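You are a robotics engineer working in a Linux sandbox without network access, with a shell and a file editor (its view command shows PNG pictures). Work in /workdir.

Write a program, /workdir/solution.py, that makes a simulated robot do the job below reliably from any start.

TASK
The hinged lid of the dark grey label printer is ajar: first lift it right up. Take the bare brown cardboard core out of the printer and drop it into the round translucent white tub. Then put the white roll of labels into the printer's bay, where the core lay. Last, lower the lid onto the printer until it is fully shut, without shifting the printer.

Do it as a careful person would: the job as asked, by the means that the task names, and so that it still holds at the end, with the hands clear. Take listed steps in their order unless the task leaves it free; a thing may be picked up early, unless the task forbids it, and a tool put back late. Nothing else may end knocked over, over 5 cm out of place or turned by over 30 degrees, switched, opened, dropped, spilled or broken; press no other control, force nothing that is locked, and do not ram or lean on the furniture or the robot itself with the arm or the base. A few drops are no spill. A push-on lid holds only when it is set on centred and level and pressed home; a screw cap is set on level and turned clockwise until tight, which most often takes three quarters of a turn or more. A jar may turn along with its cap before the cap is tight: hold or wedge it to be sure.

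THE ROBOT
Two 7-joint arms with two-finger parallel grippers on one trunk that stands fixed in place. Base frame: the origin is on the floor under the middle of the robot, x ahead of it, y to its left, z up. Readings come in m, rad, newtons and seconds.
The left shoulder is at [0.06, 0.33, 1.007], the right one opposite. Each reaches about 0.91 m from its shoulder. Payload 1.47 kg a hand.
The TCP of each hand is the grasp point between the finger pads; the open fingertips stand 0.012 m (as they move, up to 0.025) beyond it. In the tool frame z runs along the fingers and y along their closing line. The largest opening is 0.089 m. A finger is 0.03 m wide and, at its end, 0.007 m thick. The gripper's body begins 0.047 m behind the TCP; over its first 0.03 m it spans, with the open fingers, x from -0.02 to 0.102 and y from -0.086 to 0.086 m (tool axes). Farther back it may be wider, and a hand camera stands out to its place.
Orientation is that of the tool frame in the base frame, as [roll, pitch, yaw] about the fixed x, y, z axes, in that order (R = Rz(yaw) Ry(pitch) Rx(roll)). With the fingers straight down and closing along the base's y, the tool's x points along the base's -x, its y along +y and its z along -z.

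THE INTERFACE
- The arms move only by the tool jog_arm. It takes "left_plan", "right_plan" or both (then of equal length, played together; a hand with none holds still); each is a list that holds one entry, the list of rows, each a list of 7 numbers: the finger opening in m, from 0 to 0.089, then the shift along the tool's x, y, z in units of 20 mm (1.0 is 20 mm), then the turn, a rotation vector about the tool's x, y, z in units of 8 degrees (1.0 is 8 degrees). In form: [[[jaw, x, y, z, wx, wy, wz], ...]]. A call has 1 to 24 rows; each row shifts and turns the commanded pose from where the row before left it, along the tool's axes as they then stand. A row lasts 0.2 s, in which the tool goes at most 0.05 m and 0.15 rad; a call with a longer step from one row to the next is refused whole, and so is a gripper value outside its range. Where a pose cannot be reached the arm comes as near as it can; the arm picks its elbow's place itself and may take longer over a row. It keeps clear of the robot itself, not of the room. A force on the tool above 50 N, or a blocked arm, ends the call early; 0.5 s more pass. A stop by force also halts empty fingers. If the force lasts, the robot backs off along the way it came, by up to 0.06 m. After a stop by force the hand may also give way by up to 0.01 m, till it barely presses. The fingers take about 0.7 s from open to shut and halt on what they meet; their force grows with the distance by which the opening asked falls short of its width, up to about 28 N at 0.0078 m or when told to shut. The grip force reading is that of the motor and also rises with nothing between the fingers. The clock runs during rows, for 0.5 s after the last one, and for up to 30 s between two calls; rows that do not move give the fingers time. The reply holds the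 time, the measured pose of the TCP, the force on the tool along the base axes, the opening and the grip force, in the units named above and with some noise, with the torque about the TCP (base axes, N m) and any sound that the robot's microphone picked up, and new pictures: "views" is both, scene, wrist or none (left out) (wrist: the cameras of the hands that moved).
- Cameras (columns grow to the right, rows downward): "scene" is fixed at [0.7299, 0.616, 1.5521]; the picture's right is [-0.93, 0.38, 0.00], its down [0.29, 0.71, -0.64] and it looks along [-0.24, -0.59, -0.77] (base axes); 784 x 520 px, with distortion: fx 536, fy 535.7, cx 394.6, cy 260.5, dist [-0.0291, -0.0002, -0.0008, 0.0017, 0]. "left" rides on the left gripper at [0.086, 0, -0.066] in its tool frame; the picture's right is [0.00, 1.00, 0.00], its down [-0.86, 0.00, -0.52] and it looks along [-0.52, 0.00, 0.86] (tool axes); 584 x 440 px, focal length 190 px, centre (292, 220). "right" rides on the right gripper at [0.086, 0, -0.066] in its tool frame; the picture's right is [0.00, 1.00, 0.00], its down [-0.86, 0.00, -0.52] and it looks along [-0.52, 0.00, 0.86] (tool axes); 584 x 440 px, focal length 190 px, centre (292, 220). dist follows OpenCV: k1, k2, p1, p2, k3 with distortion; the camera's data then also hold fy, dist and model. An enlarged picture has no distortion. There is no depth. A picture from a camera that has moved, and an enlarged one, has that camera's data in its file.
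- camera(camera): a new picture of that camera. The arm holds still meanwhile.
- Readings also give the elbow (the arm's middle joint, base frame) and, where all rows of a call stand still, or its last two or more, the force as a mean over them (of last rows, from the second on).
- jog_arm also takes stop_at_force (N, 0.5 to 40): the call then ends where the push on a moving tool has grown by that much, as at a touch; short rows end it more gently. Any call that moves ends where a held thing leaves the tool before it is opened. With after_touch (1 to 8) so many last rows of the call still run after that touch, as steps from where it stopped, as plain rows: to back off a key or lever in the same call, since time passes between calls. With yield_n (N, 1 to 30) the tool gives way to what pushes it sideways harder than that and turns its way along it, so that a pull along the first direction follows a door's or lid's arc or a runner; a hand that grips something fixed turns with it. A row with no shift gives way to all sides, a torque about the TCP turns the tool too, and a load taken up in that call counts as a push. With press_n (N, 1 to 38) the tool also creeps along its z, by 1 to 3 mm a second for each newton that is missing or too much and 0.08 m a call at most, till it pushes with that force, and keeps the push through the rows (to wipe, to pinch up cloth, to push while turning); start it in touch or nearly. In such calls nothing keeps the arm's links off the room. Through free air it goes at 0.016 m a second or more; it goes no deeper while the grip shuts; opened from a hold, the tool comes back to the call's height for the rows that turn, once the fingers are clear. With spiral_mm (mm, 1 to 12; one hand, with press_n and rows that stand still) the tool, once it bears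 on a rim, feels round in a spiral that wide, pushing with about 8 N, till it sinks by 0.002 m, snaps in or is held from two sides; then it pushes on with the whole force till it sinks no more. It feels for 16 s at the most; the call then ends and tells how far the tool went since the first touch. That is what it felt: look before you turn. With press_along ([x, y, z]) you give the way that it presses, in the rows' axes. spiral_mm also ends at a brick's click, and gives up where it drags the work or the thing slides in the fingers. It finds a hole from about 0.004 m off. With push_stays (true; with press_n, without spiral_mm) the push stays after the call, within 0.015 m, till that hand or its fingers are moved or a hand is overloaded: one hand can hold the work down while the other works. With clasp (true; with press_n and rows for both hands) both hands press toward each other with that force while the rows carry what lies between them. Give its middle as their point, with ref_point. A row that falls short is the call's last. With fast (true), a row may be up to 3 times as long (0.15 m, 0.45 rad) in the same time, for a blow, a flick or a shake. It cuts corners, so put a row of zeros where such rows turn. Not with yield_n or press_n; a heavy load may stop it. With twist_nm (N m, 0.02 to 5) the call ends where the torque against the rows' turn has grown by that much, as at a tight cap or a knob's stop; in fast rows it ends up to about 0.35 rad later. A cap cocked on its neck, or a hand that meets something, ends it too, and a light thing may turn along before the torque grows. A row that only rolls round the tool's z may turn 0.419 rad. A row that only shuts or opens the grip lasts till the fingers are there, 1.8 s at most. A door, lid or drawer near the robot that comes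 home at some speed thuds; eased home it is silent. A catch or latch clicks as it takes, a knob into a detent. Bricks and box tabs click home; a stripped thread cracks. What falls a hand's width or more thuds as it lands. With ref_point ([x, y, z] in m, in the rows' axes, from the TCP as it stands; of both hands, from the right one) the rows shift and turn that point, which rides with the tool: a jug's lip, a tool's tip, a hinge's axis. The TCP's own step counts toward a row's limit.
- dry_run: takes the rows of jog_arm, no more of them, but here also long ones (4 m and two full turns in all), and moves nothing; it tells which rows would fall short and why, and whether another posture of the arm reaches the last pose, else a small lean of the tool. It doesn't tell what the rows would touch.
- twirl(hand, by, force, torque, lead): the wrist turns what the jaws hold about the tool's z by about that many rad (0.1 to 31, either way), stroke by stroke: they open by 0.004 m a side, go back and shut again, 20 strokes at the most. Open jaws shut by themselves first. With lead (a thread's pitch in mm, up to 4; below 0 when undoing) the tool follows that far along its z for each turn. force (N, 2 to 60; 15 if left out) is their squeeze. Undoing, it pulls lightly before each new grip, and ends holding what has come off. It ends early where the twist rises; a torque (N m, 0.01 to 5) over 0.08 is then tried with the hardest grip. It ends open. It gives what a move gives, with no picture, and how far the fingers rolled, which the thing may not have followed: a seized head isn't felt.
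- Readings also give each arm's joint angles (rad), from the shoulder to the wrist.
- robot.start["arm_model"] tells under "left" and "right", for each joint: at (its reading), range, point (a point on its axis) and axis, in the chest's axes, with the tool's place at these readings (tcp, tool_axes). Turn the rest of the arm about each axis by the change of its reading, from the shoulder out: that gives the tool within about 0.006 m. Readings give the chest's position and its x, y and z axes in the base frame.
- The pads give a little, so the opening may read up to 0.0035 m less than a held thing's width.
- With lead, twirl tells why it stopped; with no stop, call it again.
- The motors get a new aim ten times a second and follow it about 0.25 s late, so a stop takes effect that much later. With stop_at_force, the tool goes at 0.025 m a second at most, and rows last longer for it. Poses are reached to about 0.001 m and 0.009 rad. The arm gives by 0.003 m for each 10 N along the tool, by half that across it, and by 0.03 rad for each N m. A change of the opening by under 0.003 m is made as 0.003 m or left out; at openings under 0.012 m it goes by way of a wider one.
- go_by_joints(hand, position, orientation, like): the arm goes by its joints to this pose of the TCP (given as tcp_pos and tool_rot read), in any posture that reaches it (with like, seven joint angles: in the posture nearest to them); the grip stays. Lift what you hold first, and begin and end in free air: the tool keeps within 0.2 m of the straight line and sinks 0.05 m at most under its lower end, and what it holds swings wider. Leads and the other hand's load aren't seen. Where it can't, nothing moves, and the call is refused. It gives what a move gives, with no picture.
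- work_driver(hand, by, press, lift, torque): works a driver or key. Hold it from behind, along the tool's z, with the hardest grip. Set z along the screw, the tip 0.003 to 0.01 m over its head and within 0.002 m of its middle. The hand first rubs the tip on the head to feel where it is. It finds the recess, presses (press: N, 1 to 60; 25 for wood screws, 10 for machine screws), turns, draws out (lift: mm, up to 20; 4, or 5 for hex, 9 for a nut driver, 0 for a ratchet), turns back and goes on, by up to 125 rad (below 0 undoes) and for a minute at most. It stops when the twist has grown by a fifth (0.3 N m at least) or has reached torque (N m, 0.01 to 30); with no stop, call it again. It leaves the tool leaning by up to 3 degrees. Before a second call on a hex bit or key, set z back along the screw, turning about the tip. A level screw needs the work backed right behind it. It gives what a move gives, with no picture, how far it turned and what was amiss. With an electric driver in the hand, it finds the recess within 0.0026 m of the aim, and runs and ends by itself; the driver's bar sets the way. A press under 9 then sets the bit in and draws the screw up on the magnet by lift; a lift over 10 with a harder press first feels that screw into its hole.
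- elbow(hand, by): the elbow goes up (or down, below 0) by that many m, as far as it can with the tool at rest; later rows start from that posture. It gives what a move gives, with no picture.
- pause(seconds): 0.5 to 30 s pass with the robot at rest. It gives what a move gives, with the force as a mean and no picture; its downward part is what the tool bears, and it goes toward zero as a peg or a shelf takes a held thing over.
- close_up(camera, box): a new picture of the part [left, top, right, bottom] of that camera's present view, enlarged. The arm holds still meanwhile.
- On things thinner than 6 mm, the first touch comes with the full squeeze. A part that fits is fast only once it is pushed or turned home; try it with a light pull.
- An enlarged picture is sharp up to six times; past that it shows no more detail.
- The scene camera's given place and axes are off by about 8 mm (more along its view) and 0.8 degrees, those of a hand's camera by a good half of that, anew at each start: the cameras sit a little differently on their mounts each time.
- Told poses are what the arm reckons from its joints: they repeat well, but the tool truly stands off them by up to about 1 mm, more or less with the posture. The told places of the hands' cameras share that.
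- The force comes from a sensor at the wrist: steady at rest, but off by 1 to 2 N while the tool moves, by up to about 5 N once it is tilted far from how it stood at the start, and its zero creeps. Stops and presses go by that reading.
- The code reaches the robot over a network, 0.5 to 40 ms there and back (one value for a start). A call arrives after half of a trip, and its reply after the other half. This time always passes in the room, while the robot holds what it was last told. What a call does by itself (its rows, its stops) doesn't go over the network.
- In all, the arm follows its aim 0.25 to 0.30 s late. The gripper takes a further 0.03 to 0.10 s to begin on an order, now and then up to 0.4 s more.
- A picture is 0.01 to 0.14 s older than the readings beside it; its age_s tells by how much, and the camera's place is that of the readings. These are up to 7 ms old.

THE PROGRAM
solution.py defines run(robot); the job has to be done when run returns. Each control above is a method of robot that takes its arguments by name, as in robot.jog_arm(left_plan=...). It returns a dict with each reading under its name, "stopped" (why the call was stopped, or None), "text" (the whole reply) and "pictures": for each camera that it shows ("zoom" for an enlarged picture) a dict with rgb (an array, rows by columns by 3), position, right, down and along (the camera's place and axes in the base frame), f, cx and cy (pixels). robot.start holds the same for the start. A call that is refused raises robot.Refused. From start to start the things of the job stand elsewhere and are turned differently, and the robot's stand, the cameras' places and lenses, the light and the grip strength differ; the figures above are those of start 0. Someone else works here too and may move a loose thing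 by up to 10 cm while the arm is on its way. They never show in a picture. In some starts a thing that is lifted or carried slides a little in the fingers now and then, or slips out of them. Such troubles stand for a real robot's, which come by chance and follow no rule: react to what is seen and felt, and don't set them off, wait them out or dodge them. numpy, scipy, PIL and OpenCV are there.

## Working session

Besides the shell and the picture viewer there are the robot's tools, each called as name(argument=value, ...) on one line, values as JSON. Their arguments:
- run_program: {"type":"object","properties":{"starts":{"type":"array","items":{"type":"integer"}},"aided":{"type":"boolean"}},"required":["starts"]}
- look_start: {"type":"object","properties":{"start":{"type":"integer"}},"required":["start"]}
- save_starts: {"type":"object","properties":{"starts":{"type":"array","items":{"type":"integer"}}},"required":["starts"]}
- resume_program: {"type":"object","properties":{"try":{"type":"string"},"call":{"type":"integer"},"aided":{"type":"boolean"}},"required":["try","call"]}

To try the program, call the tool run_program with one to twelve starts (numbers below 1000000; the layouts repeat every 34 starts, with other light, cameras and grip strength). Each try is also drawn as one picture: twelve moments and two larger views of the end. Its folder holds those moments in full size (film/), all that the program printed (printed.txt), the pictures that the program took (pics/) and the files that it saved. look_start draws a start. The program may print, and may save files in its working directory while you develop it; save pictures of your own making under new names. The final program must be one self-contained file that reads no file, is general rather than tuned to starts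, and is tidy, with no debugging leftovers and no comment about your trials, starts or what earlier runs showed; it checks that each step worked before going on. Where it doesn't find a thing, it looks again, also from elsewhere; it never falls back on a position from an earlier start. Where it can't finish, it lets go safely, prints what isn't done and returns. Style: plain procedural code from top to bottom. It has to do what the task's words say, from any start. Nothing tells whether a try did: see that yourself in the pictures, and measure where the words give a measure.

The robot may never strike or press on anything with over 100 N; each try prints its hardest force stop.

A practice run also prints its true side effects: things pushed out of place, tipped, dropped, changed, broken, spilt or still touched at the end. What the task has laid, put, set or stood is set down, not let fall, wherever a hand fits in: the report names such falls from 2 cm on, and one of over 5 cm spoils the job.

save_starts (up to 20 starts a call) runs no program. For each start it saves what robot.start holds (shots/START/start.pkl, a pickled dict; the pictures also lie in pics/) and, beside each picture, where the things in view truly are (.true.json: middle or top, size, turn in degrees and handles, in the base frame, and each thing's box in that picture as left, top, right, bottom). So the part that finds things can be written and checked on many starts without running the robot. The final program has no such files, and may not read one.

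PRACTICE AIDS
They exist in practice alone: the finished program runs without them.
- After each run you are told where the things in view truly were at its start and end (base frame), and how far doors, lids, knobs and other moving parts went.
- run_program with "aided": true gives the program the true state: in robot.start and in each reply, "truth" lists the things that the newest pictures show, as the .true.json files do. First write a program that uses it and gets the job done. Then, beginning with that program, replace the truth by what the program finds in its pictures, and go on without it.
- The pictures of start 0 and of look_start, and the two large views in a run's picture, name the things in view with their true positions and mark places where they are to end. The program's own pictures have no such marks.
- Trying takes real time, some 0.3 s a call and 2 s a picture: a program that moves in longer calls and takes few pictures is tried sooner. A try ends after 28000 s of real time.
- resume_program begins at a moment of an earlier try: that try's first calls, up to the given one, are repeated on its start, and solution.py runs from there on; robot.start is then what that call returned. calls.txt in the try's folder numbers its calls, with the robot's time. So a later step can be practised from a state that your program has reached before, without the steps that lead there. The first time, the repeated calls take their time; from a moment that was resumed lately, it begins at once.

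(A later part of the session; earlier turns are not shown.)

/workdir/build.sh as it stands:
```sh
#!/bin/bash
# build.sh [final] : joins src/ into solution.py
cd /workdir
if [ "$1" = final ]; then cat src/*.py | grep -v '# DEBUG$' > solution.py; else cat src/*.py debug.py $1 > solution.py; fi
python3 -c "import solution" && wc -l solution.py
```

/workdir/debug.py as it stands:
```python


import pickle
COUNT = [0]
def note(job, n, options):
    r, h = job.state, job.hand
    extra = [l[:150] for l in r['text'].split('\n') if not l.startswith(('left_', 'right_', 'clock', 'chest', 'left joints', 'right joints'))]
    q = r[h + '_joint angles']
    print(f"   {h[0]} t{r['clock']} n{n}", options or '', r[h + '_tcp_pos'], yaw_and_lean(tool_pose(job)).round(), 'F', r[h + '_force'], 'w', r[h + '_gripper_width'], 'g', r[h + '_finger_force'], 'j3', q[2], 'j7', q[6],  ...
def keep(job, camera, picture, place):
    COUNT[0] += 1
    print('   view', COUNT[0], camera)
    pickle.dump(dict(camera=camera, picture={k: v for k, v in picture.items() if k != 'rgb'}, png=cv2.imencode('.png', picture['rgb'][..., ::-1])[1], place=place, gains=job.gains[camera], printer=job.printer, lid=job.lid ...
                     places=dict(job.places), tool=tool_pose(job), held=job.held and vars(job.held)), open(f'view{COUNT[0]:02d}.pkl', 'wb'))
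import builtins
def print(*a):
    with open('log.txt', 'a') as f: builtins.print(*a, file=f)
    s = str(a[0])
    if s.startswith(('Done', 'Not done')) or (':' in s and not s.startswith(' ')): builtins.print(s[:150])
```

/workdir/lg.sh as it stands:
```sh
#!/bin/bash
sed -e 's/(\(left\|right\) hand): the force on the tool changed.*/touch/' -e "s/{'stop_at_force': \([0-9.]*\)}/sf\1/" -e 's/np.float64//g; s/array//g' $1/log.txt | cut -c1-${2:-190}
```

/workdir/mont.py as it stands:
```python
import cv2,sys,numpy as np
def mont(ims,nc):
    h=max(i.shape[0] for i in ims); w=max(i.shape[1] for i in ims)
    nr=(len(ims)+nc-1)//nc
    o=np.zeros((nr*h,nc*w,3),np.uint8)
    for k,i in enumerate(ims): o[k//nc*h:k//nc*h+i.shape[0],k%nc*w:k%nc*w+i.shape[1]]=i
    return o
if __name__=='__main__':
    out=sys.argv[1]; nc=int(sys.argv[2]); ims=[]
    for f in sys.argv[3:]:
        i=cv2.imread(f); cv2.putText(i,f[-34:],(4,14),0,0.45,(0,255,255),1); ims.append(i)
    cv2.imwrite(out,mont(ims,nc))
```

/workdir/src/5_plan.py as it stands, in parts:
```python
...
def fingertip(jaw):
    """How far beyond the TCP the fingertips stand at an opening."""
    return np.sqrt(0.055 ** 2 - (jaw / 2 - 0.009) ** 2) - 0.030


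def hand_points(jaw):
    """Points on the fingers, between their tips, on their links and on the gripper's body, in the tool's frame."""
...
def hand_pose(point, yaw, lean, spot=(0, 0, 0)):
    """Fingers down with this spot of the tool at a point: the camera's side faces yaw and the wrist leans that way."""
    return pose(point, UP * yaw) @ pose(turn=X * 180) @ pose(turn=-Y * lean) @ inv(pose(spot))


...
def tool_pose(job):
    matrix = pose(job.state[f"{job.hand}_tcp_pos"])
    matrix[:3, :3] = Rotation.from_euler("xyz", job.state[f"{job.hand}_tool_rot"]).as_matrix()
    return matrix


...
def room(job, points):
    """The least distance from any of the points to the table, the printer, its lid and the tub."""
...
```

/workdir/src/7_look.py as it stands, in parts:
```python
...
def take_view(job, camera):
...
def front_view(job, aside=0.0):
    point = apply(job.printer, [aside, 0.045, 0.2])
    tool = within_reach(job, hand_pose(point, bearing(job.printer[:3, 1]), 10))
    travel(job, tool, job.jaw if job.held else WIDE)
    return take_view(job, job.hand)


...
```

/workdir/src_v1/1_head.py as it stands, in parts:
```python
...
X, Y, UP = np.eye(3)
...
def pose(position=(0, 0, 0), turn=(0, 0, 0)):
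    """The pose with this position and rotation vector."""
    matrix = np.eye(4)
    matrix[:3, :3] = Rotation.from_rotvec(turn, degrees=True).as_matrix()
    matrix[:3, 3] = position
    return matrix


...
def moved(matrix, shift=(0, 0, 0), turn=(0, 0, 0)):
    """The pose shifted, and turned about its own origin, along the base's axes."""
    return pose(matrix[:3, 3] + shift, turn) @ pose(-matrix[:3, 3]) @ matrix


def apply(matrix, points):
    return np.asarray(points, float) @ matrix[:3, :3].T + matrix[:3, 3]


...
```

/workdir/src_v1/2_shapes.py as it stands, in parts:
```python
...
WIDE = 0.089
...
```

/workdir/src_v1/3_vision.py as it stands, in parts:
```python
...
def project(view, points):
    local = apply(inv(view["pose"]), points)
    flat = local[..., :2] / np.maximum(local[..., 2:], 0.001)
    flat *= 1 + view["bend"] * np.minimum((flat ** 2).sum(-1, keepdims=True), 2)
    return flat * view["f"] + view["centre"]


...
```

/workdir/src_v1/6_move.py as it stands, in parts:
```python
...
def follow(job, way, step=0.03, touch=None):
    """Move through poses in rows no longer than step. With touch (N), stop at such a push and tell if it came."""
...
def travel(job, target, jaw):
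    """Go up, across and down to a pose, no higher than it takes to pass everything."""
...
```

run_program(starts=[34,35,41,42,43,44,45,46,48,52], aided=true)

```text
start 34: the program ran to its end; ended at 336 s after 240 calls; force stops 0; side effects: label roll was dropped, not set down; thin used label roll was let fall 8 cm into its place; picture: runs/014_start34/film.png
truly, at the start (base frame, m): printer lid middle [0.687, 0.048, 0.848], turned to 24.6 degrees (shut 0.0, open 105.0); bare label core middle [0.682, 0.054, 0.777], turned -135.0 degrees; weighing tub middle [0.53, -0.006, 0.788], turned -50.0 degrees; thin used label roll middle [0.738, 0.291, 0.766], turned -123.0 degrees; printer's roll bay top [0.682, 0.054, 0.77], turned -135.0 degrees; print key middle [0.606, 0.087, 0.826], slid to -0.0 (shut 0.0, open 0.002); label printer middle [0.657, 0.079, 0.787], turned -135.0 degrees
truly, at the end (base frame, m): printer lid middle [0.729, 0.006, 0.871], turned to 105.0 degrees (shut 0.0, open 105.0); bare label core middle [0.525, -0.004, 0.762], turned -142.0 degrees; weighing tub middle [0.53, -0.006, 0.788], turned -50.0 degrees; thin used label roll middle [0.708, 0.147, 0.776], turned 14.0 degrees; printer's roll bay top [0.681, 0.054, 0.77], turned -135.0 degrees; rubber stamp middle [0.389, -0.544, 0.839], turned -135.0 degrees; ink pad middle [0.46, -0.65, 0.808], turned -135.0 degrees; print key middle [0.606, 0.088, 0.826], slid to -0.0 (shut 0.0, open 0.002); label printer middle [0.656, 0.079, 0.787], turned -135.0 degrees
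truly, parts that move: printer lid turns from 0 (shut) to 105 (open) degrees: 24.6 at the start, 24.6 to 105 on the way, 105 at the end; print key slides from 0 (shut) to 2 (open) mm: -0 at the start, -0 to -0 on the way, -0 at the end; tare key slides from 0 (shut) to 2 (open) mm: -0 at the start, -0 to -0 on the way, -0 at the end; on/off key slides from 0 (shut) to 2 (open) mm: -0 at the start, -0 to -0 on the way, -0 at the end
LET GO core at 0.032 -> [-23.   8.  25.] yaw -5.0 z [0.77, 0.785]
drop_core: the core is not in the fingers
LET GO roll at 0.069 -> [84. 47. 24.] yaw -31.0 z [0.75, 0.802]
load_roll: the roll is not in the fingers
load_roll: the roll is nowhere to be seen
load_roll: the roll is nowhere to be seen
load_roll: the roll is nowhere to be seen
load_roll: the roll is nowhere to be seen
load_roll: the roll is nowhere to be seen
Not done: put the roll into the bay, shut the lid

start 35: the program ran to its end; ended at 108 s after 53 calls; force stops 0; side effects: none; picture: runs/014_start35/film.png
truly, at the start (base frame, m): printer lid middle [0.652, 0.013, 0.848], turned to 24.6 degrees (shut 0.0, open 105.0); bare label core middle [0.646, 0.019, 0.777], turned -135.0 degrees; weighing tub middle [0.498, -0.082, 0.788], turned 30.0 degrees; thin used label roll middle [0.694, 0.254, 0.766], turned -33.0 degrees; printer's roll bay top [0.646, 0.019, 0.77], turned -135.0 degrees; print key middle [0.571, 0.052, 0.826], slid to -0.0 (shut 0.0, open 0.002); label printer middle [0.622, 0.043, 0.787], turned -135.0 degrees
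truly, at the end (base frame, m): printer lid middle [0.694, -0.03, 0.871], turned to 105.0 degrees (shut 0.0, open 105.0); bare label core middle [0.63, 0.009, 0.777], turned -134.0 degrees; weighing tub middle [0.498, -0.082, 0.788], turned 30.0 degrees; thin used label roll middle [0.694, 0.254, 0.766], turned -33.0 degrees; printer's roll bay top [0.646, 0.018, 0.77], turned -135.0 degrees; rubber stamp middle [0.354, -0.58, 0.839], turned -135.0 degrees
truly, parts that move: printer lid turns from 0 (shut) to 105 (open) degrees: 24.6 at the start, 24.6 to 105 on the way, 105 at the end; print key slides from 0 (shut) to 2 (open) mm: -0 at the start, -0 to -0 on the way, -0 at the end; tare key slides from 0 (shut) to 2 (open) mm: -0 at the start, -0 to -0 on the way, -0 at the end; on/off key slides from 0 (shut) to 2 (open) mm: -0 at the start, -0 to -0 on the way, -0 at the end
LET GO core at 0.032 -> [-18.   4.  27.] yaw 1.0 z [0.77, 0.785]
drop_core: the core is not in the fingers
drop_core: the right hand cannot get at the core
drop_core: the right hand cannot get at the core
drop_core: the right hand cannot get at the core
drop_core: the right hand cannot get at the core
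drop_core: the right hand cannot get at the core
Not done: drop the core into the tub, put the roll into the bay, shut the lid

start 41: the program ran to its end; ended at 128 s after 69 calls; force stops 0; side effects: none; picture: runs/014_start41/film.png
truly, at the start (base frame, m): printer lid middle [0.616, -0.022, 0.848], turned to 24.6 degrees (shut 0.0, open 105.0); bare label core middle [0.611, -0.017, 0.777], turned -135.0 degrees; weighing tub middle [0.39, -0.02, 0.788], turned -132.0 degrees; thin used label roll middle [0.723, 0.345, 0.766], turned 153.0 degrees; printer's roll bay top [0.611, -0.017, 0.77], turned -135.0 degrees; print key middle [0.535, 0.016, 0.826], slid to -0.0 (shut 0.0, open 0.002); label printer middle [0.586, 0.008, 0.787], turned -135.0 degrees
truly, at the end (base frame, m): printer lid middle [0.659, -0.065, 0.871], turned to 105.0 degrees (shut 0.0, open 105.0); bare label core middle [0.586, -0.014, 0.784], turned -137.0 degrees; weighing tub middle [0.39, -0.02, 0.788], turned -132.0 degrees; thin used label roll middle [0.723, 0.345, 0.766], turned 153.0 degrees; printer's roll bay top [0.611, -0.017, 0.77], turned -135.0 degrees; print key middle [0.535, 0.016, 0.826], slid to -0.0 (shut 0.0, open 0.002); rubber stamp middle [0.318, -0.615, 0.839], turned -135.0 degrees
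truly, parts that move: printer lid turns from 0 (shut) to 105 (open) degrees: 24.6 at the start, 24.6 to 105 on the way, 105 at the end; print key slides from 0 (shut) to 2 (open) mm: -0 at the start, -0 to -0 on the way, -0 at the end; tare key slides from 0 (shut) to 2 (open) mm: -0 at the start, -0 to -0 on the way, -0 at the end; on/off key slides from 0 (shut) to 2 (open) mm: -0 at the start, -0 to -0 on the way, -0 at the end
LET GO core at 0.032 -> [-16.  18.  33.] yaw -2.0 z [0.777, 0.792]
drop_core: the core is not in the fingers
drop_core: the right hand cannot get at the core
drop_core: the right hand cannot get at the core
drop_core: the right hand cannot get at the core
drop_core: the right hand cannot get at the core
drop_core: the right hand cannot get at the core
Not done: drop the core into the tub, put the roll into the bay, shut the lid

start 42: the program ran to its end; ended at 112 s after 58 calls; force stops 0; side effects: none; picture: runs/014_start42/film.png
truly, at the start (base frame, m): printer lid middle [0.687, -0.022, 0.848], turned to 24.6 degrees (shut 0.0, open 105.0); bare label core middle [0.682, -0.017, 0.777], turned -135.0 degrees; weighing tub middle [0.473, -0.083, 0.788], turned 169.0 degrees; thin used label roll middle [0.645, 0.157, 0.766], turned -61.0 degrees; printer's roll bay top [0.682, -0.017, 0.77], turned -135.0 degrees; print key middle [0.606, 0.016, 0.826], slid to -0.0 (shut 0.0, open 0.002); label printer middle [0.657, 0.008, 0.787], turned -135.0 degrees
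truly, at the end (base frame, m): printer lid middle [0.73, -0.065, 0.871], turned to 105.0 degrees (shut 0.0, open 105.0); bare label core middle [0.674, -0.039, 0.778], turned -135.0 degrees; weighing tub middle [0.473, -0.083, 0.788], turned 169.0 degrees; thin used label roll middle [0.645, 0.157, 0.766], turned -61.0 degrees; printer's roll bay top [0.682, -0.017, 0.77], turned -135.0 degrees; rubber stamp middle [0.389, -0.615, 0.839], turned -135.0 degrees; print key middle [0.606, 0.016, 0.826], slid to -0.0 (shut 0.0, open 0.002)
truly, parts that move: printer lid turns from 0 (shut) to 105 (open) degrees: 24.6 at the start, 24.6 to 105 on the way, 105 at the end; print key slides from 0 (shut) to 2 (open) mm: -0 at the start, -0 to -0 on the way, -0 at the end; tare key slides from 0 (shut) to 2 (open) mm: -0 at the start, -0 to -0 on the way, -0 at the end; on/off key slides from 0 (shut) to 2 (open) mm: -0 at the start, -0 to -0 on the way, -0 at the end
LET GO core at 0.038 -> [-22. -10.  27.] yaw 0.0 z [0.77, 0.786]
drop_core: the core is not in the fingers
drop_core: the right hand cannot get at the core
drop_core: the right hand cannot get at the core
drop_core: the right hand cannot get at the core
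drop_core: the right hand cannot get at the core
drop_core: the right hand cannot get at the core
Not done: drop the core into the tub, put the roll into the bay, shut the lid

start 43: the program ran to its end; ended at 188 s after 140 calls; force stops 0; side effects: none; picture: runs/014_start43/film.png
truly, at the start (base frame, m): printer lid middle [0.652, 0.013, 0.848], turned to 24.6 degrees (shut 0.0, open 105.0); bare label core middle [0.646, 0.018, 0.777], turned -135.0 degrees; weighing tub middle [0.474, -0.04, 0.788], turned 136.0 degrees; thin used label roll middle [0.766, 0.112, 0.766], turned -64.0 degrees; printer's roll bay top [0.646, 0.018, 0.77], turned -135.0 degrees; print key middle [0.571, 0.052, 0.826], slid to -0.0 (shut 0.0, open 0.002)
truly, at the end (base frame, m): printer lid middle [0.694, -0.03, 0.871], turned to 105.0 degrees (shut 0.0, open 105.0); bare label core middle [0.627, 0.051, 0.778], turned 47.0 degrees; weighing tub middle [0.474, -0.04, 0.788], turned 136.0 degrees; thin used label roll middle [0.766, 0.112, 0.766], turned -64.0 degrees; printer's roll bay top [0.646, 0.018, 0.77], turned -135.0 degrees; rubber stamp middle [0.354, -0.58, 0.839], turned -135.0 degrees
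truly, parts that move: printer lid turns from 0 (shut) to 105 (open) degrees: 24.6 at the start, 24.6 to 105 on the way, 105 at the end; print key slides from 0 (shut) to 2 (open) mm: -0 at the start, -0 to -0 on the way, -0 at the end; tare key slides from 0 (shut) to 2 (open) mm: -0 at the start, -0 to -0 on the way, -0 at the end; on/off key slides from 0 (shut) to 2 (open) mm: -0 at the start, -0 to -0 on the way, -0 at the end
LET GO core at 0.066 -> [10. 37. 28.] yaw 2.0 z [0.769, 0.786]
drop_core: the core is not in the fingers
drop_core: the core is nowhere to be seen
drop_core: the core is nowhere to be seen
drop_core: the core is nowhere to be seen
drop_core: the core is nowhere to be seen
drop_core: the right hand cannot get at the core
Not done: drop the core into the tub, put the roll into the bay, shut the lid

start 44: the program ran to its end; ended at 252 s after 145 calls; force stops 0; side effects: label roll was dropped, not set down; thin used label roll was let fall 7 cm into its place; picture: runs/014_start44/film.png
truly, at the start (base frame, m): printer lid middle [0.652, 0.013, 0.848], turned to 24.6 degrees (shut 0.0, open 105.0); bare label core middle [0.646, 0.019, 0.777], turned -135.0 degrees; weighing tub middle [0.561, -0.152, 0.788], turned -45.0 degrees; thin used label roll middle [0.674, 0.326, 0.766], turned 125.0 degrees; printer's roll bay top [0.646, 0.019, 0.77], turned -135.0 degrees; print key middle [0.571, 0.052, 0.826], slid to -0.0 (shut 0.0, open 0.002); label printer middle [0.622, 0.043, 0.787], turned -135.0 degrees
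truly, at the end (base frame, m): printer lid middle [0.647, 0.018, 0.828], turned to -0.0 degrees (shut 0.0, open 105.0); bare label core middle [0.561, -0.151, 0.761], turned 40.0 degrees; weighing tub middle [0.561, -0.152, 0.788], turned -45.0 degrees; thin used label roll middle [0.629, -0.008, 0.791], turned 128.0 degrees; printer's roll bay top [0.646, 0.019, 0.77], turned -135.0 degrees; rubber stamp middle [0.354, -0.58, 0.839], turned -135.0 degrees; print key middle [0.57, 0.052, 0.826], slid to -0.0 (shut 0.0, open 0.002); ink pad middle [0.424, -0.686, 0.808], turned -135.0 degrees; label printer middle [0.621, 0.043, 0.787], turned -135.0 degrees
truly, parts that move: printer lid turns from 0 (shut) to 105 (open) degrees: 24.6 at the start, -0 to 105 on the way, -0 at the end; print key slides from 0 (shut) to 2 (open) mm: -0 at the start, -0 to -0 on the way, -0 at the end; tare key slides from 0 (shut) to 2 (open) mm: -0 at the start, -0 to -0 on the way, -0 at the end; on/off key slides from 0 (shut) to 2 (open) mm: -0 at the start, -0 to -0 on the way, -0 at the end
LET GO core at 0.052 -> [-19.  12.  27.] yaw 0.0 z [0.767, 0.788]
drop_core: the core is not in the fingers
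load_roll: the roll is nowhere to be seen
LET GO roll at 0.034 -> [-31.  -6.  41.] yaw 83.0 z [0.765, 0.817]
load_roll: the roll is not in the fingers
Done.

start 45: the program ran to its end; ended at 243 s after 128 calls; force stops 0; side effects: none; picture: runs/014_start45/film.png
truly, at the start (base frame, m): printer lid middle [0.652, 0.013, 0.848], turned to 24.6 degrees (shut 0.0, open 105.0); bare label core middle [0.646, 0.019, 0.777], turned -135.0 degrees; weighing tub middle [0.537, -0.148, 0.788], turned 136.0 degrees; thin used label roll middle [0.691, 0.24, 0.766], turned 93.0 degrees; printer's roll bay top [0.646, 0.019, 0.77], turned -135.0 degrees; print key middle [0.571, 0.052, 0.826], slid to -0.0 (shut 0.0, open 0.002); label printer middle [0.622, 0.043, 0.787], turned -135.0 degrees
truly, at the end (base frame, m): printer lid middle [0.647, 0.017, 0.828], turned to -0.0 degrees (shut 0.0, open 105.0); bare label core middle [0.528, -0.133, 0.762], turned -150.0 degrees; weighing tub middle [0.537, -0.148, 0.788], turned 136.0 degrees; thin used label roll middle [0.646, 0.02, 0.786], turned 45.0 degrees; rubber stamp middle [0.354, -0.58, 0.839], turned -135.0 degrees; print key middle [0.571, 0.052, 0.826], slid to -0.0 (shut 0.0, open 0.002); ink pad middle [0.424, -0.686, 0.808], turned -135.0 degrees; label printer middle [0.622, 0.043, 0.787], turned -135.0 degrees
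truly, parts that move: printer lid turns from 0 (shut) to 105 (open) degrees: 24.6 at the start, -0 to 105 on the way, -0 at the end; print key slides from 0 (shut) to 2 (open) mm: -0 at the start, -0 to -0 on the way, -0 at the end; tare key slides from 0 (shut) to 2 (open) mm: -0 at the start, -0 to -0 on the way, -0 at the end; on/off key slides from 0 (shut) to 2 (open) mm: -0 at the start, -0 to -0 on the way, -0 at the end
LET GO core at 0.017 -> [-1. -1. 27.] yaw -1.0 z [0.77, 0.785]
drop_core: the core is not in the fingers
drop_core: the right hand cannot get at the core
LET GO roll at 0.078 -> [82. 11. 16.] yaw -88.0 z [0.749, 0.783]
load_roll: the roll is not in the fingers
Done.

start 46: the program ran to its end; ended at 116 s after 58 calls; force stops 0; side effects: none; picture: runs/014_start46/film.png
truly, at the start (base frame, m): printer lid middle [0.652, 0.013, 0.848], turned to 24.6 degrees (shut 0.0, open 105.0); bare label core middle [0.646, 0.019, 0.777], turned -135.0 degrees; weighing tub middle [0.533, -0.078, 0.788], turned 35.0 degrees; thin used label roll middle [0.776, 0.117, 0.766], turned -104.0 degrees; printer's roll bay top [0.646, 0.019, 0.77], turned -135.0 degrees; print key middle [0.571, 0.052, 0.826], slid to -0.0 (shut 0.0, open 0.002); label printer middle [0.622, 0.043, 0.787], turned -135.0 degrees
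truly, at the end (base frame, m): printer lid middle [0.694, -0.03, 0.871], turned to 105.0 degrees (shut 0.0, open 105.0); bare label core middle [0.67, 0.027, 0.778], turned 45.0 degrees; weighing tub middle [0.533, -0.078, 0.788], turned 35.0 degrees; thin used label roll middle [0.776, 0.117, 0.766], turned -104.0 degrees; printer's roll bay top [0.646, 0.018, 0.77], turned -135.0 degrees; rubber stamp middle [0.354, -0.58, 0.839], turned -135.0 degrees
truly, parts that move: printer lid turns from 0 (shut) to 105 (open) degrees: 24.6 at the start, 24.6 to 105 on the way, 105 at the end; print key slides from 0 (shut) to 2 (open) mm: -0 at the start, -0 to -0 on the way, -0 at the end; tare key slides from 0 (shut) to 2 (open) mm: -0 at the start, -0 to -0 on the way, -0 at the end; on/off key slides from 0 (shut) to 2 (open) mm: -0 at the start, -0 to -0 on the way, -0 at the end
LET GO core at 0.049 -> [23. -9. 28.] yaw 0.0 z [0.768, 0.787]
drop_core: the core is not in the fingers
drop_core: the right hand cannot get at the core
drop_core: the right hand cannot get at the core
drop_core: the right hand cannot get at the core
drop_core: the right hand cannot get at the core
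drop_core: the right hand cannot get at the core
Not done: drop the core into the tub, put the roll into the bay, shut the lid

start 48: the program ran to its end; ended at 102 s after 61 calls; force stops 0; side effects: none; picture: runs/014_start48/film.png
truly, at the start (base frame, m): printer lid middle [0.652, 0.013, 0.848], turned to 24.6 degrees (shut 0.0, open 105.0); bare label core middle [0.646, 0.019, 0.777], turned -135.0 degrees; weighing tub middle [0.66, -0.254, 0.788], turned 105.0 degrees; thin used label roll middle [0.769, 0.109, 0.766], turned -70.0 degrees; printer's roll bay top [0.646, 0.019, 0.77], turned -135.0 degrees; print key middle [0.571, 0.052, 0.826], slid to -0.0 (shut 0.0, open 0.002); label printer middle [0.622, 0.043, 0.787], turned -135.0 degrees
truly, at the end (base frame, m): printer lid middle [0.694, -0.03, 0.871], turned to 105.0 degrees (shut 0.0, open 105.0); bare label core middle [0.645, -0.022, 0.801], turned -100.0 degrees; weighing tub middle [0.66, -0.254, 0.788], turned 105.0 degrees; thin used label roll middle [0.769, 0.109, 0.766], turned -70.0 degrees; printer's roll bay top [0.646, 0.019, 0.77], turned -135.0 degrees; rubber stamp middle [0.354, -0.58, 0.839], turned -135.0 degrees
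truly, parts that move: printer lid turns from 0 (shut) to 105 (open) degrees: 24.6 at the start, 24.6 to 105 on the way, 105 at the end; print key slides from 0 (shut) to 2 (open) mm: -0 at the start, -0 to -0 on the way, -0 at the end; tare key slides from 0 (shut) to 2 (open) mm: -0 at the start, -0 to -0 on the way, -0 at the end; on/off key slides from 0 (shut) to 2 (open) mm: -0 at the start, -0 to -0 on the way, -0 at the end
LET GO core at 0.070 -> [-29. -27.  51.] yaw 35.0 z [0.775, 0.827]
drop_core: the core is not in the fingers
drop_core: the right hand cannot get at the core
drop_core: the right hand cannot get at the core
drop_core: the right hand cannot get at the core
drop_core: the right hand cannot get at the core
drop_core: the right hand cannot get at the core
Not done: drop the core into the tub, put the roll into the bay, shut the lid

start 52: the program ran to its end; ended at 113 s after 62 calls; force stops 0; side effects: none; picture: runs/014_start52/film.png
truly, at the start (base frame, m): printer lid middle [0.652, -0.058, 0.848], turned to 24.6 degrees (shut 0.0, open 105.0); bare label core middle [0.646, -0.052, 0.777], turned -135.0 degrees; weighing tub middle [0.581, -0.206, 0.788], turned 130.0 degrees; thin used label roll middle [0.814, 0.07, 0.766], turned 55.0 degrees; printer's roll bay top [0.646, -0.052, 0.77], turned -135.0 degrees; print key middle [0.571, -0.019, 0.826], slid to -0.0 (shut 0.0, open 0.002); label printer middle [0.622, -0.027, 0.787], turned -135.0 degrees
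truly, at the end (base frame, m): printer lid middle [0.694, -0.1, 0.871], turned to 105.0 degrees (shut 0.0, open 105.0); bare label core middle [0.635, -0.059, 0.778], turned 64.0 degrees; weighing tub middle [0.581, -0.206, 0.788], turned 130.0 degrees; thin used label roll middle [0.814, 0.07, 0.766], turned 55.0 degrees; printer's roll bay top [0.646, -0.052, 0.77], turned -135.0 degrees; print key middle [0.571, -0.019, 0.826], slid to -0.0 (shut 0.0, open 0.002); rubber stamp middle [0.354, -0.65, 0.839], turned -135.0 degrees
truly, parts that move: printer lid turns from 0 (shut) to 105 (open) degrees: 24.6 at the start, 24.6 to 105 on the way, 105 at the end; print key slides from 0 (shut) to 2 (open) mm: -0 at the start, -0 to -0 on the way, -0 at the end; tare key slides from 0 (shut) to 2 (open) mm: -0 at the start, -0 to -0 on the way, -0 at the end; on/off key slides from 0 (shut) to 2 (open) mm: -0 at the start, -0 to -0 on the way, -0 at the end
LET GO core at 0.051 -> [-13.   5.  28.] yaw 19.0 z [0.767, 0.788]
drop_core: the core is not in the fingers
drop_core: the right hand cannot get at the core
drop_core: the right hand cannot get at the core
drop_core: the right hand cannot get at the core
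drop_core: the right hand cannot get at the core
drop_core: the right hand cannot get at the core
Not done: drop the core into the tub, put the roll into the bay, shut the lid
```

```bash
cd /workdir && cat > x_probe.py <<'EOF'

def probe(job, u, v, yaw, tilt, jaw, low):
    tool = job.printer @ hand_pose([u, v, low], yaw, 0) @ pose(turn=X * tilt) @ pose([0, 0, -fingertip(jaw)])
    top = moved(tool, UP * (0.085 - low))
    travel(job, top, jaw)
    a = follow(job, [tool], 0.002, touch=3)
    tip = apply(inv(job.printer) @ tool_pose(job), [0, 0, fingertip(jaw)])
    z = (inv(job.printer) @ tool_pose(job))[:3, 2]
    builtins.print(u, v, yaw, tilt, jaw, 'hit' if a else 'free', (tip * 1000).round(1), 'zv', z[1].round(2), 'room', round(room(job, apply(tool_pose(job), hand_points(jaw))) * 1000, 1))
    follow(job, [top], 0.01)
def load_roll(job):
    for d in (.014, .020, .026, .032, .038, .044):
        probe(job, round(.056 + .0105 + d, 4), 0.0, 90, 0, .021, .002)
    p = job.robot.camera(camera='scene')['pictures']['scene']
    for v in (-.016, -.008, 0, .008, .016):
        probe(job, 0, v, 180, 0, .021, .018)
    px = project(take_view(job, 'scene'), tool_pose(job)[:3, 3] + UP * .04)
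    job.robot.close_up(camera='scene', box=[int(px[0] - 70), int(px[1] - 70), int(px[0] + 70), int(px[1] + 70)])
    front_view(job)
    px = project(take_view(job, 'scene'), apply(job.printer, UP * .03))
    job.robot.close_up(camera='scene', box=[int(px[0] - 50), int(px[1] - 50), int(px[0] + 50), int(px[1] + 50)])
    travel(job, job.printer @ hand_pose([0, 0, .11], 180, 0, [.06, 0, 0]), WIDE)
    job.robot.close_up(camera=job.hand, box=[172, 20, 412, 240])
def shut_lid(job): pass
EOF
./build.sh x_probe.py
```

```text
1022 solution.py
```

run_program(starts=[44], aided=true)

```text
start 44: the program ran to its end; ended at 110 s after 56 calls; force stops 0; side effects: none; picture: runs/015_start44/film.png
truly, at the start (base frame, m): printer lid middle [0.652, 0.013, 0.848], turned to 24.6 degrees (shut 0.0, open 105.0); bare label core middle [0.646, 0.019, 0.777], turned -135.0 degrees; weighing tub middle [0.561, -0.152, 0.788], turned -45.0 degrees; thin used label roll middle [0.674, 0.326, 0.766], turned 125.0 degrees; printer's roll bay top [0.646, 0.019, 0.77], turned -135.0 degrees; print key middle [0.571, 0.052, 0.826], slid to -0.0 (shut 0.0, open 0.002); label printer middle [0.622, 0.043, 0.787], turned -135.0 degrees
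truly, at the end (base frame, m): printer lid middle [0.695, -0.03, 0.871], turned to 105.0 degrees (shut 0.0, open 105.0); bare label core middle [0.56, -0.15, 0.761], turned -151.0 degrees; weighing tub middle [0.561, -0.152, 0.788], turned -45.0 degrees; thin used label roll middle [0.674, 0.326, 0.766], turned 125.0 degrees; printer's roll bay top [0.646, 0.018, 0.77], turned -135.0 degrees; rubber stamp middle [0.354, -0.58, 0.839], turned -135.0 degrees
truly, parts that move: printer lid turns from 0 (shut) to 105 (open) degrees: 24.6 at the start, 24.6 to 105 on the way, 105 at the end; print key slides from 0 (shut) to 2 (open) mm: -0 at the start, -0 to -0 on the way, -0 at the end; tare key slides from 0 (shut) to 2 (open) mm: -0 at the start, -0 to -0 on the way, -0 at the end; on/off key slides from 0 (shut) to 2 (open) mm: -0 at the start, -0 to -0 on the way, -0 at the end
load_roll: the right arm fell short
load_roll: the right arm fell short
load_roll: the right arm fell short
load_roll: the right arm fell short
load_roll: the right arm fell short
load_roll: the right arm fell short
Not done: put the roll into the bay, shut the lid
```

```bash
cd /workdir && sed -i 's/probe(job, round(.056 + .0105 + d, 4), 0.0,/probe(job, -round(.056 + .0105 + d, 4), 0.0,/' x_probe.py && ./build.sh x_probe.py
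```

```text
1022 solution.py
```

run_program(starts=[39], aided=true)

```text
start 39: the program ran to its end; ended at 262 s after 117 calls; force stops 0; side effects: none; picture: runs/016_start39/film.png
truly, at the start (base frame, m): printer lid middle [0.616, -0.022, 0.848], turned to 24.6 degrees (shut 0.0, open 105.0); bare label core middle [0.611, -0.017, 0.777], turned -135.0 degrees; weighing tub middle [0.622, -0.313, 0.788], turned 160.0 degrees; thin used label roll middle [0.733, 0.164, 0.766], turned -126.0 degrees; printer's roll bay top [0.611, -0.017, 0.77], turned -135.0 degrees; print key middle [0.535, 0.016, 0.826], slid to -0.0 (shut 0.0, open 0.002); label printer middle [0.586, 0.008, 0.787], turned -135.0 degrees
truly, at the end (base frame, m): printer lid middle [0.661, -0.068, 0.871], turned to 105.0 degrees (shut 0.0, open 105.0); bare label core middle [0.621, -0.31, 0.761], turned -170.0 degrees; weighing tub middle [0.622, -0.313, 0.788], turned 160.0 degrees; thin used label roll middle [0.733, 0.164, 0.766], turned -126.0 degrees; printer's roll bay top [0.614, -0.018, 0.77], turned -137.0 degrees; print key middle [0.539, 0.017, 0.826], slid to -0.0 (shut 0.0, open 0.002); rubber stamp middle [0.318, -0.615, 0.839], turned -135.0 degrees
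truly, parts that move: printer lid turns from 0 (shut) to 105 (open) degrees: 24.6 at the start, 24.6 to 105 on the way, 105 at the end; print key slides from 0 (shut) to 2 (open) mm: -0 at the start, -0 to -0 on the way, -0 at the end; tare key slides from 0 (shut) to 2 (open) mm: -0 at the start, -0 to -0 on the way, -0 at the end; on/off key slides from 0 (shut) to 2 (open) mm: -0 at the start, -0 to -0 on the way, -0 at the end
-0.0805 0.0 90 0 0.021 hit [-80.3  -0.6  31.9] zv -0.0 room -2.0
-0.0865 0.0 90 0 0.021 hit [-85.8  -0.8  26. ] zv -0.0 room -0.1
-0.0925 0.0 90 0 0.021 hit [-92.2   0.2  19.4] zv 0.0 room -0.6
-0.0985 0.0 90 0 0.021 hit [-98.2   0.6  14.6] zv -0.0 room -1.3
-0.1045 0.0 90 0 0.021 hit [-103.6    0.    12. ] zv 0.0 room -1.9
-0.1105 0.0 90 0 0.021 hit [-109.8   -0.2    9.2] zv 0.0 room 0.3
0 -0.016 180 0 0.021 hit [  2.3 -12.1  83. ] zv -0.02 room -0.5
0 -0.008 180 0 0.021 hit [-1.  -9.8 71.1] zv 0.0 room -2.8
0 0 180 0 0.021 hit [-0.2  1.1 30.9] zv -0.0 room -3.4
0 0.008 180 0 0.021 hit [-0.3  8.3 26.8] zv -0.0 room 2.4
0 0.016 180 0 0.021 hit [ 0.4 15.1 32. ] zv -0.0 room 2.3
Done.
```

```bash
cd /workdir && ls runs/016_start39/pics | grep zoom | grep png | tail -3; python3 -c "
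from dev import *
fs=sorted(glob.glob('runs/016_start39/pics/*zoom*.png'))[-3:]
ims=[cv2.imread(f) for f in fs]; print([i.shape for i in ims])
ims=[(255*(cv2.resize(i,(520,520*i.shape[0]//i.shape[1]))/255)**.55).astype(np.uint8) for i in ims]
cv2.imwrite('v/a.png',mont(ims,3))"; for s in 34 44; do ./lg.sh runs/014_start$s 140 | awk '/^LET GO core/{c++} c>=1' | grep -v '^   view' | head -22 | tail -15; done
```

```text
126_zoom.png
134_zoom.png
138_zoom.png
[(521, 784, 3), (521, 784, 3), (440, 584, 3)]
look tub left [(0.87, ([ 0.5298, -0.0055,  0.7527]), 0), (0.13, ([0.9544, 0.2274, 0.7521]), 0)]
costs {'left': (13.7177312432803), 'right': (16.251880031175208)}
grip core 9.41 [0.6592 0.0435 0.8008] [40. -4.] 0.015 0.020999999999999998
   l t81.9 n21  [0.659, 0.0436, 0.86] [40. -4.] F [0.2, -0.2, 0.2] w 0.0207 g 0.1 j3 0.031 j7 1.203 
look core left [(0.83, ([0.6607, 0.0446, 0.7796]), 40), (0.28, ([0.3674, 0.227 , 0.7596]), 95)]
grip core 9.25 [0.6595 0.0437 0.8008] [40. -4.] 0.015 0.020999999999999998
   l t83.7 n2  [0.6602, 0.0433, 0.8614] [40. -4.] F [0.4, 0.3, -0.2] w 0.0207 g 0.1 j3 0.03 j7 1.21 
   l t87.2 n15 sf4 [0.6588, 0.0444, 0.8067] [40. -4.] F [0.3, -0.1, -0.2] w 0.0207 g 0.1 j3 0.024 j7 1.218 
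   l t88.9 n10 sf3 [0.659, 0.0437, 0.8047] [40. -5.] F [0.2, 0.2, 0.3] w 0.0207 g 0.4 j3 0.019 j7 1.22 ["stopped in row 6 touch
   l t90.3 n3  [0.6591, 0.044, 0.8051] [40. -4.] F [1.7, -2.1, 0.8] w 0.0143 g 7.7 j3 0.021 j7 1.218 
   l t92.2 n7  [0.6595, 0.0437, 0.8605] [40. -4.] F [0.4, 0.1, -0.2] w 0.0143 g 8.2 j3 0.024 j7 1.208 
in hand [-0.0009 -0.0005  0.0008] [ 1.   -0.01  0.07] 0.82
drop 3.07 [ 0.5306 -0.005   0.8236] [40.  0.]
   l t97.7 n12  [0.53, -0.005, 0.8837] [40. -0.] F [0.1, -0.2, -0.1] w 0.0143 g 7.8 j3 0.082 j7 1.342 
look tub left [(0.56, ([ 0.5307, -0.0059,  0.7524]), 0), (0.19, ([ 0.1498, -0.3432,  0.7521]), 0)]
look core right [(0.75, ([0.6255, 0.0124, 0.7776]), 45), (0.29, ([1.0518, 0.2453, 0.7576]), 29)]
look tub right [(0.71, ([ 0.561 , -0.1516,  0.7505]), 0), (0.19, ([1.0029, 0.2654, 0.75  ]), 0)]
costs {'left': (18.247746800699595), 'right': (15.878361841822164)}
grip core 11.57 [0.6255 0.0124 0.7988] [45. -0.] 0.015 0.020999999999999998
   r t88.2 n2  [0.6598, -0.025, 0.9804] [132.  -0.] F [0.3, 0.1, -0.2] w 0.0883 g 0.0 j3 0.023 j7 -1.831 
   r t93.6 n24  [0.6255, 0.0115, 0.8585] [45.  0.] F [0.0, -0.2, 0.0] w 0.0211 g 0.0 j3 -0.225 j7 -0.339 
look core right [(0.72, ([0.6251, 0.0123, 0.7776]), 45), (0.18, ([0.3899, 0.1119, 0.7576]), 135)]
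grip core 11.53 [0.6251 0.0123 0.7988] [45.  0.] 0.015 0.020999999999999998
   r t95.4 n2  [0.625, 0.0131, 0.859] [45.  0.] F [-0.2, 0.1, 0.1] w 0.0211 g 0.0 j3 -0.225 j7 -0.335 
   r t98.9 n15 sf4 [0.6253, 0.0124, 0.8045] [45.  0.] F [-0.2, -0.1, 0.2] w 0.0211 g 0.0 j3 -0.209 j7 -0.335 
   r t100.3 n9 sf3 [0.6253, 0.0124, 0.8023] [45.  0.] F [-0.3, -0.5, 0.7] w 0.0211 g 0.1 j3 -0.208 j7 -0.335 ["stopped in row 4 touch
   r t101.7 n3  [0.6252, 0.0124, 0.8024] [45. -0.] F [-0.1, -0.2, 0.1] w 0.0143 g 13.6 j3 -0.211 j7 -0.332 
   r t103.6 n7  [0.6253, 0.0129, 0.8586] [45. -0.] F [0.2, -0.2, 0.1] w 0.0143 g 13.0 j3 -0.211 j7 -0.323 
in hand [-0.0002 -0.0002  0.0004] [1.   0.   0.01] 0.8
drop 3.06 [ 0.5615 -0.1516  0.8206] [40.  0.]
```

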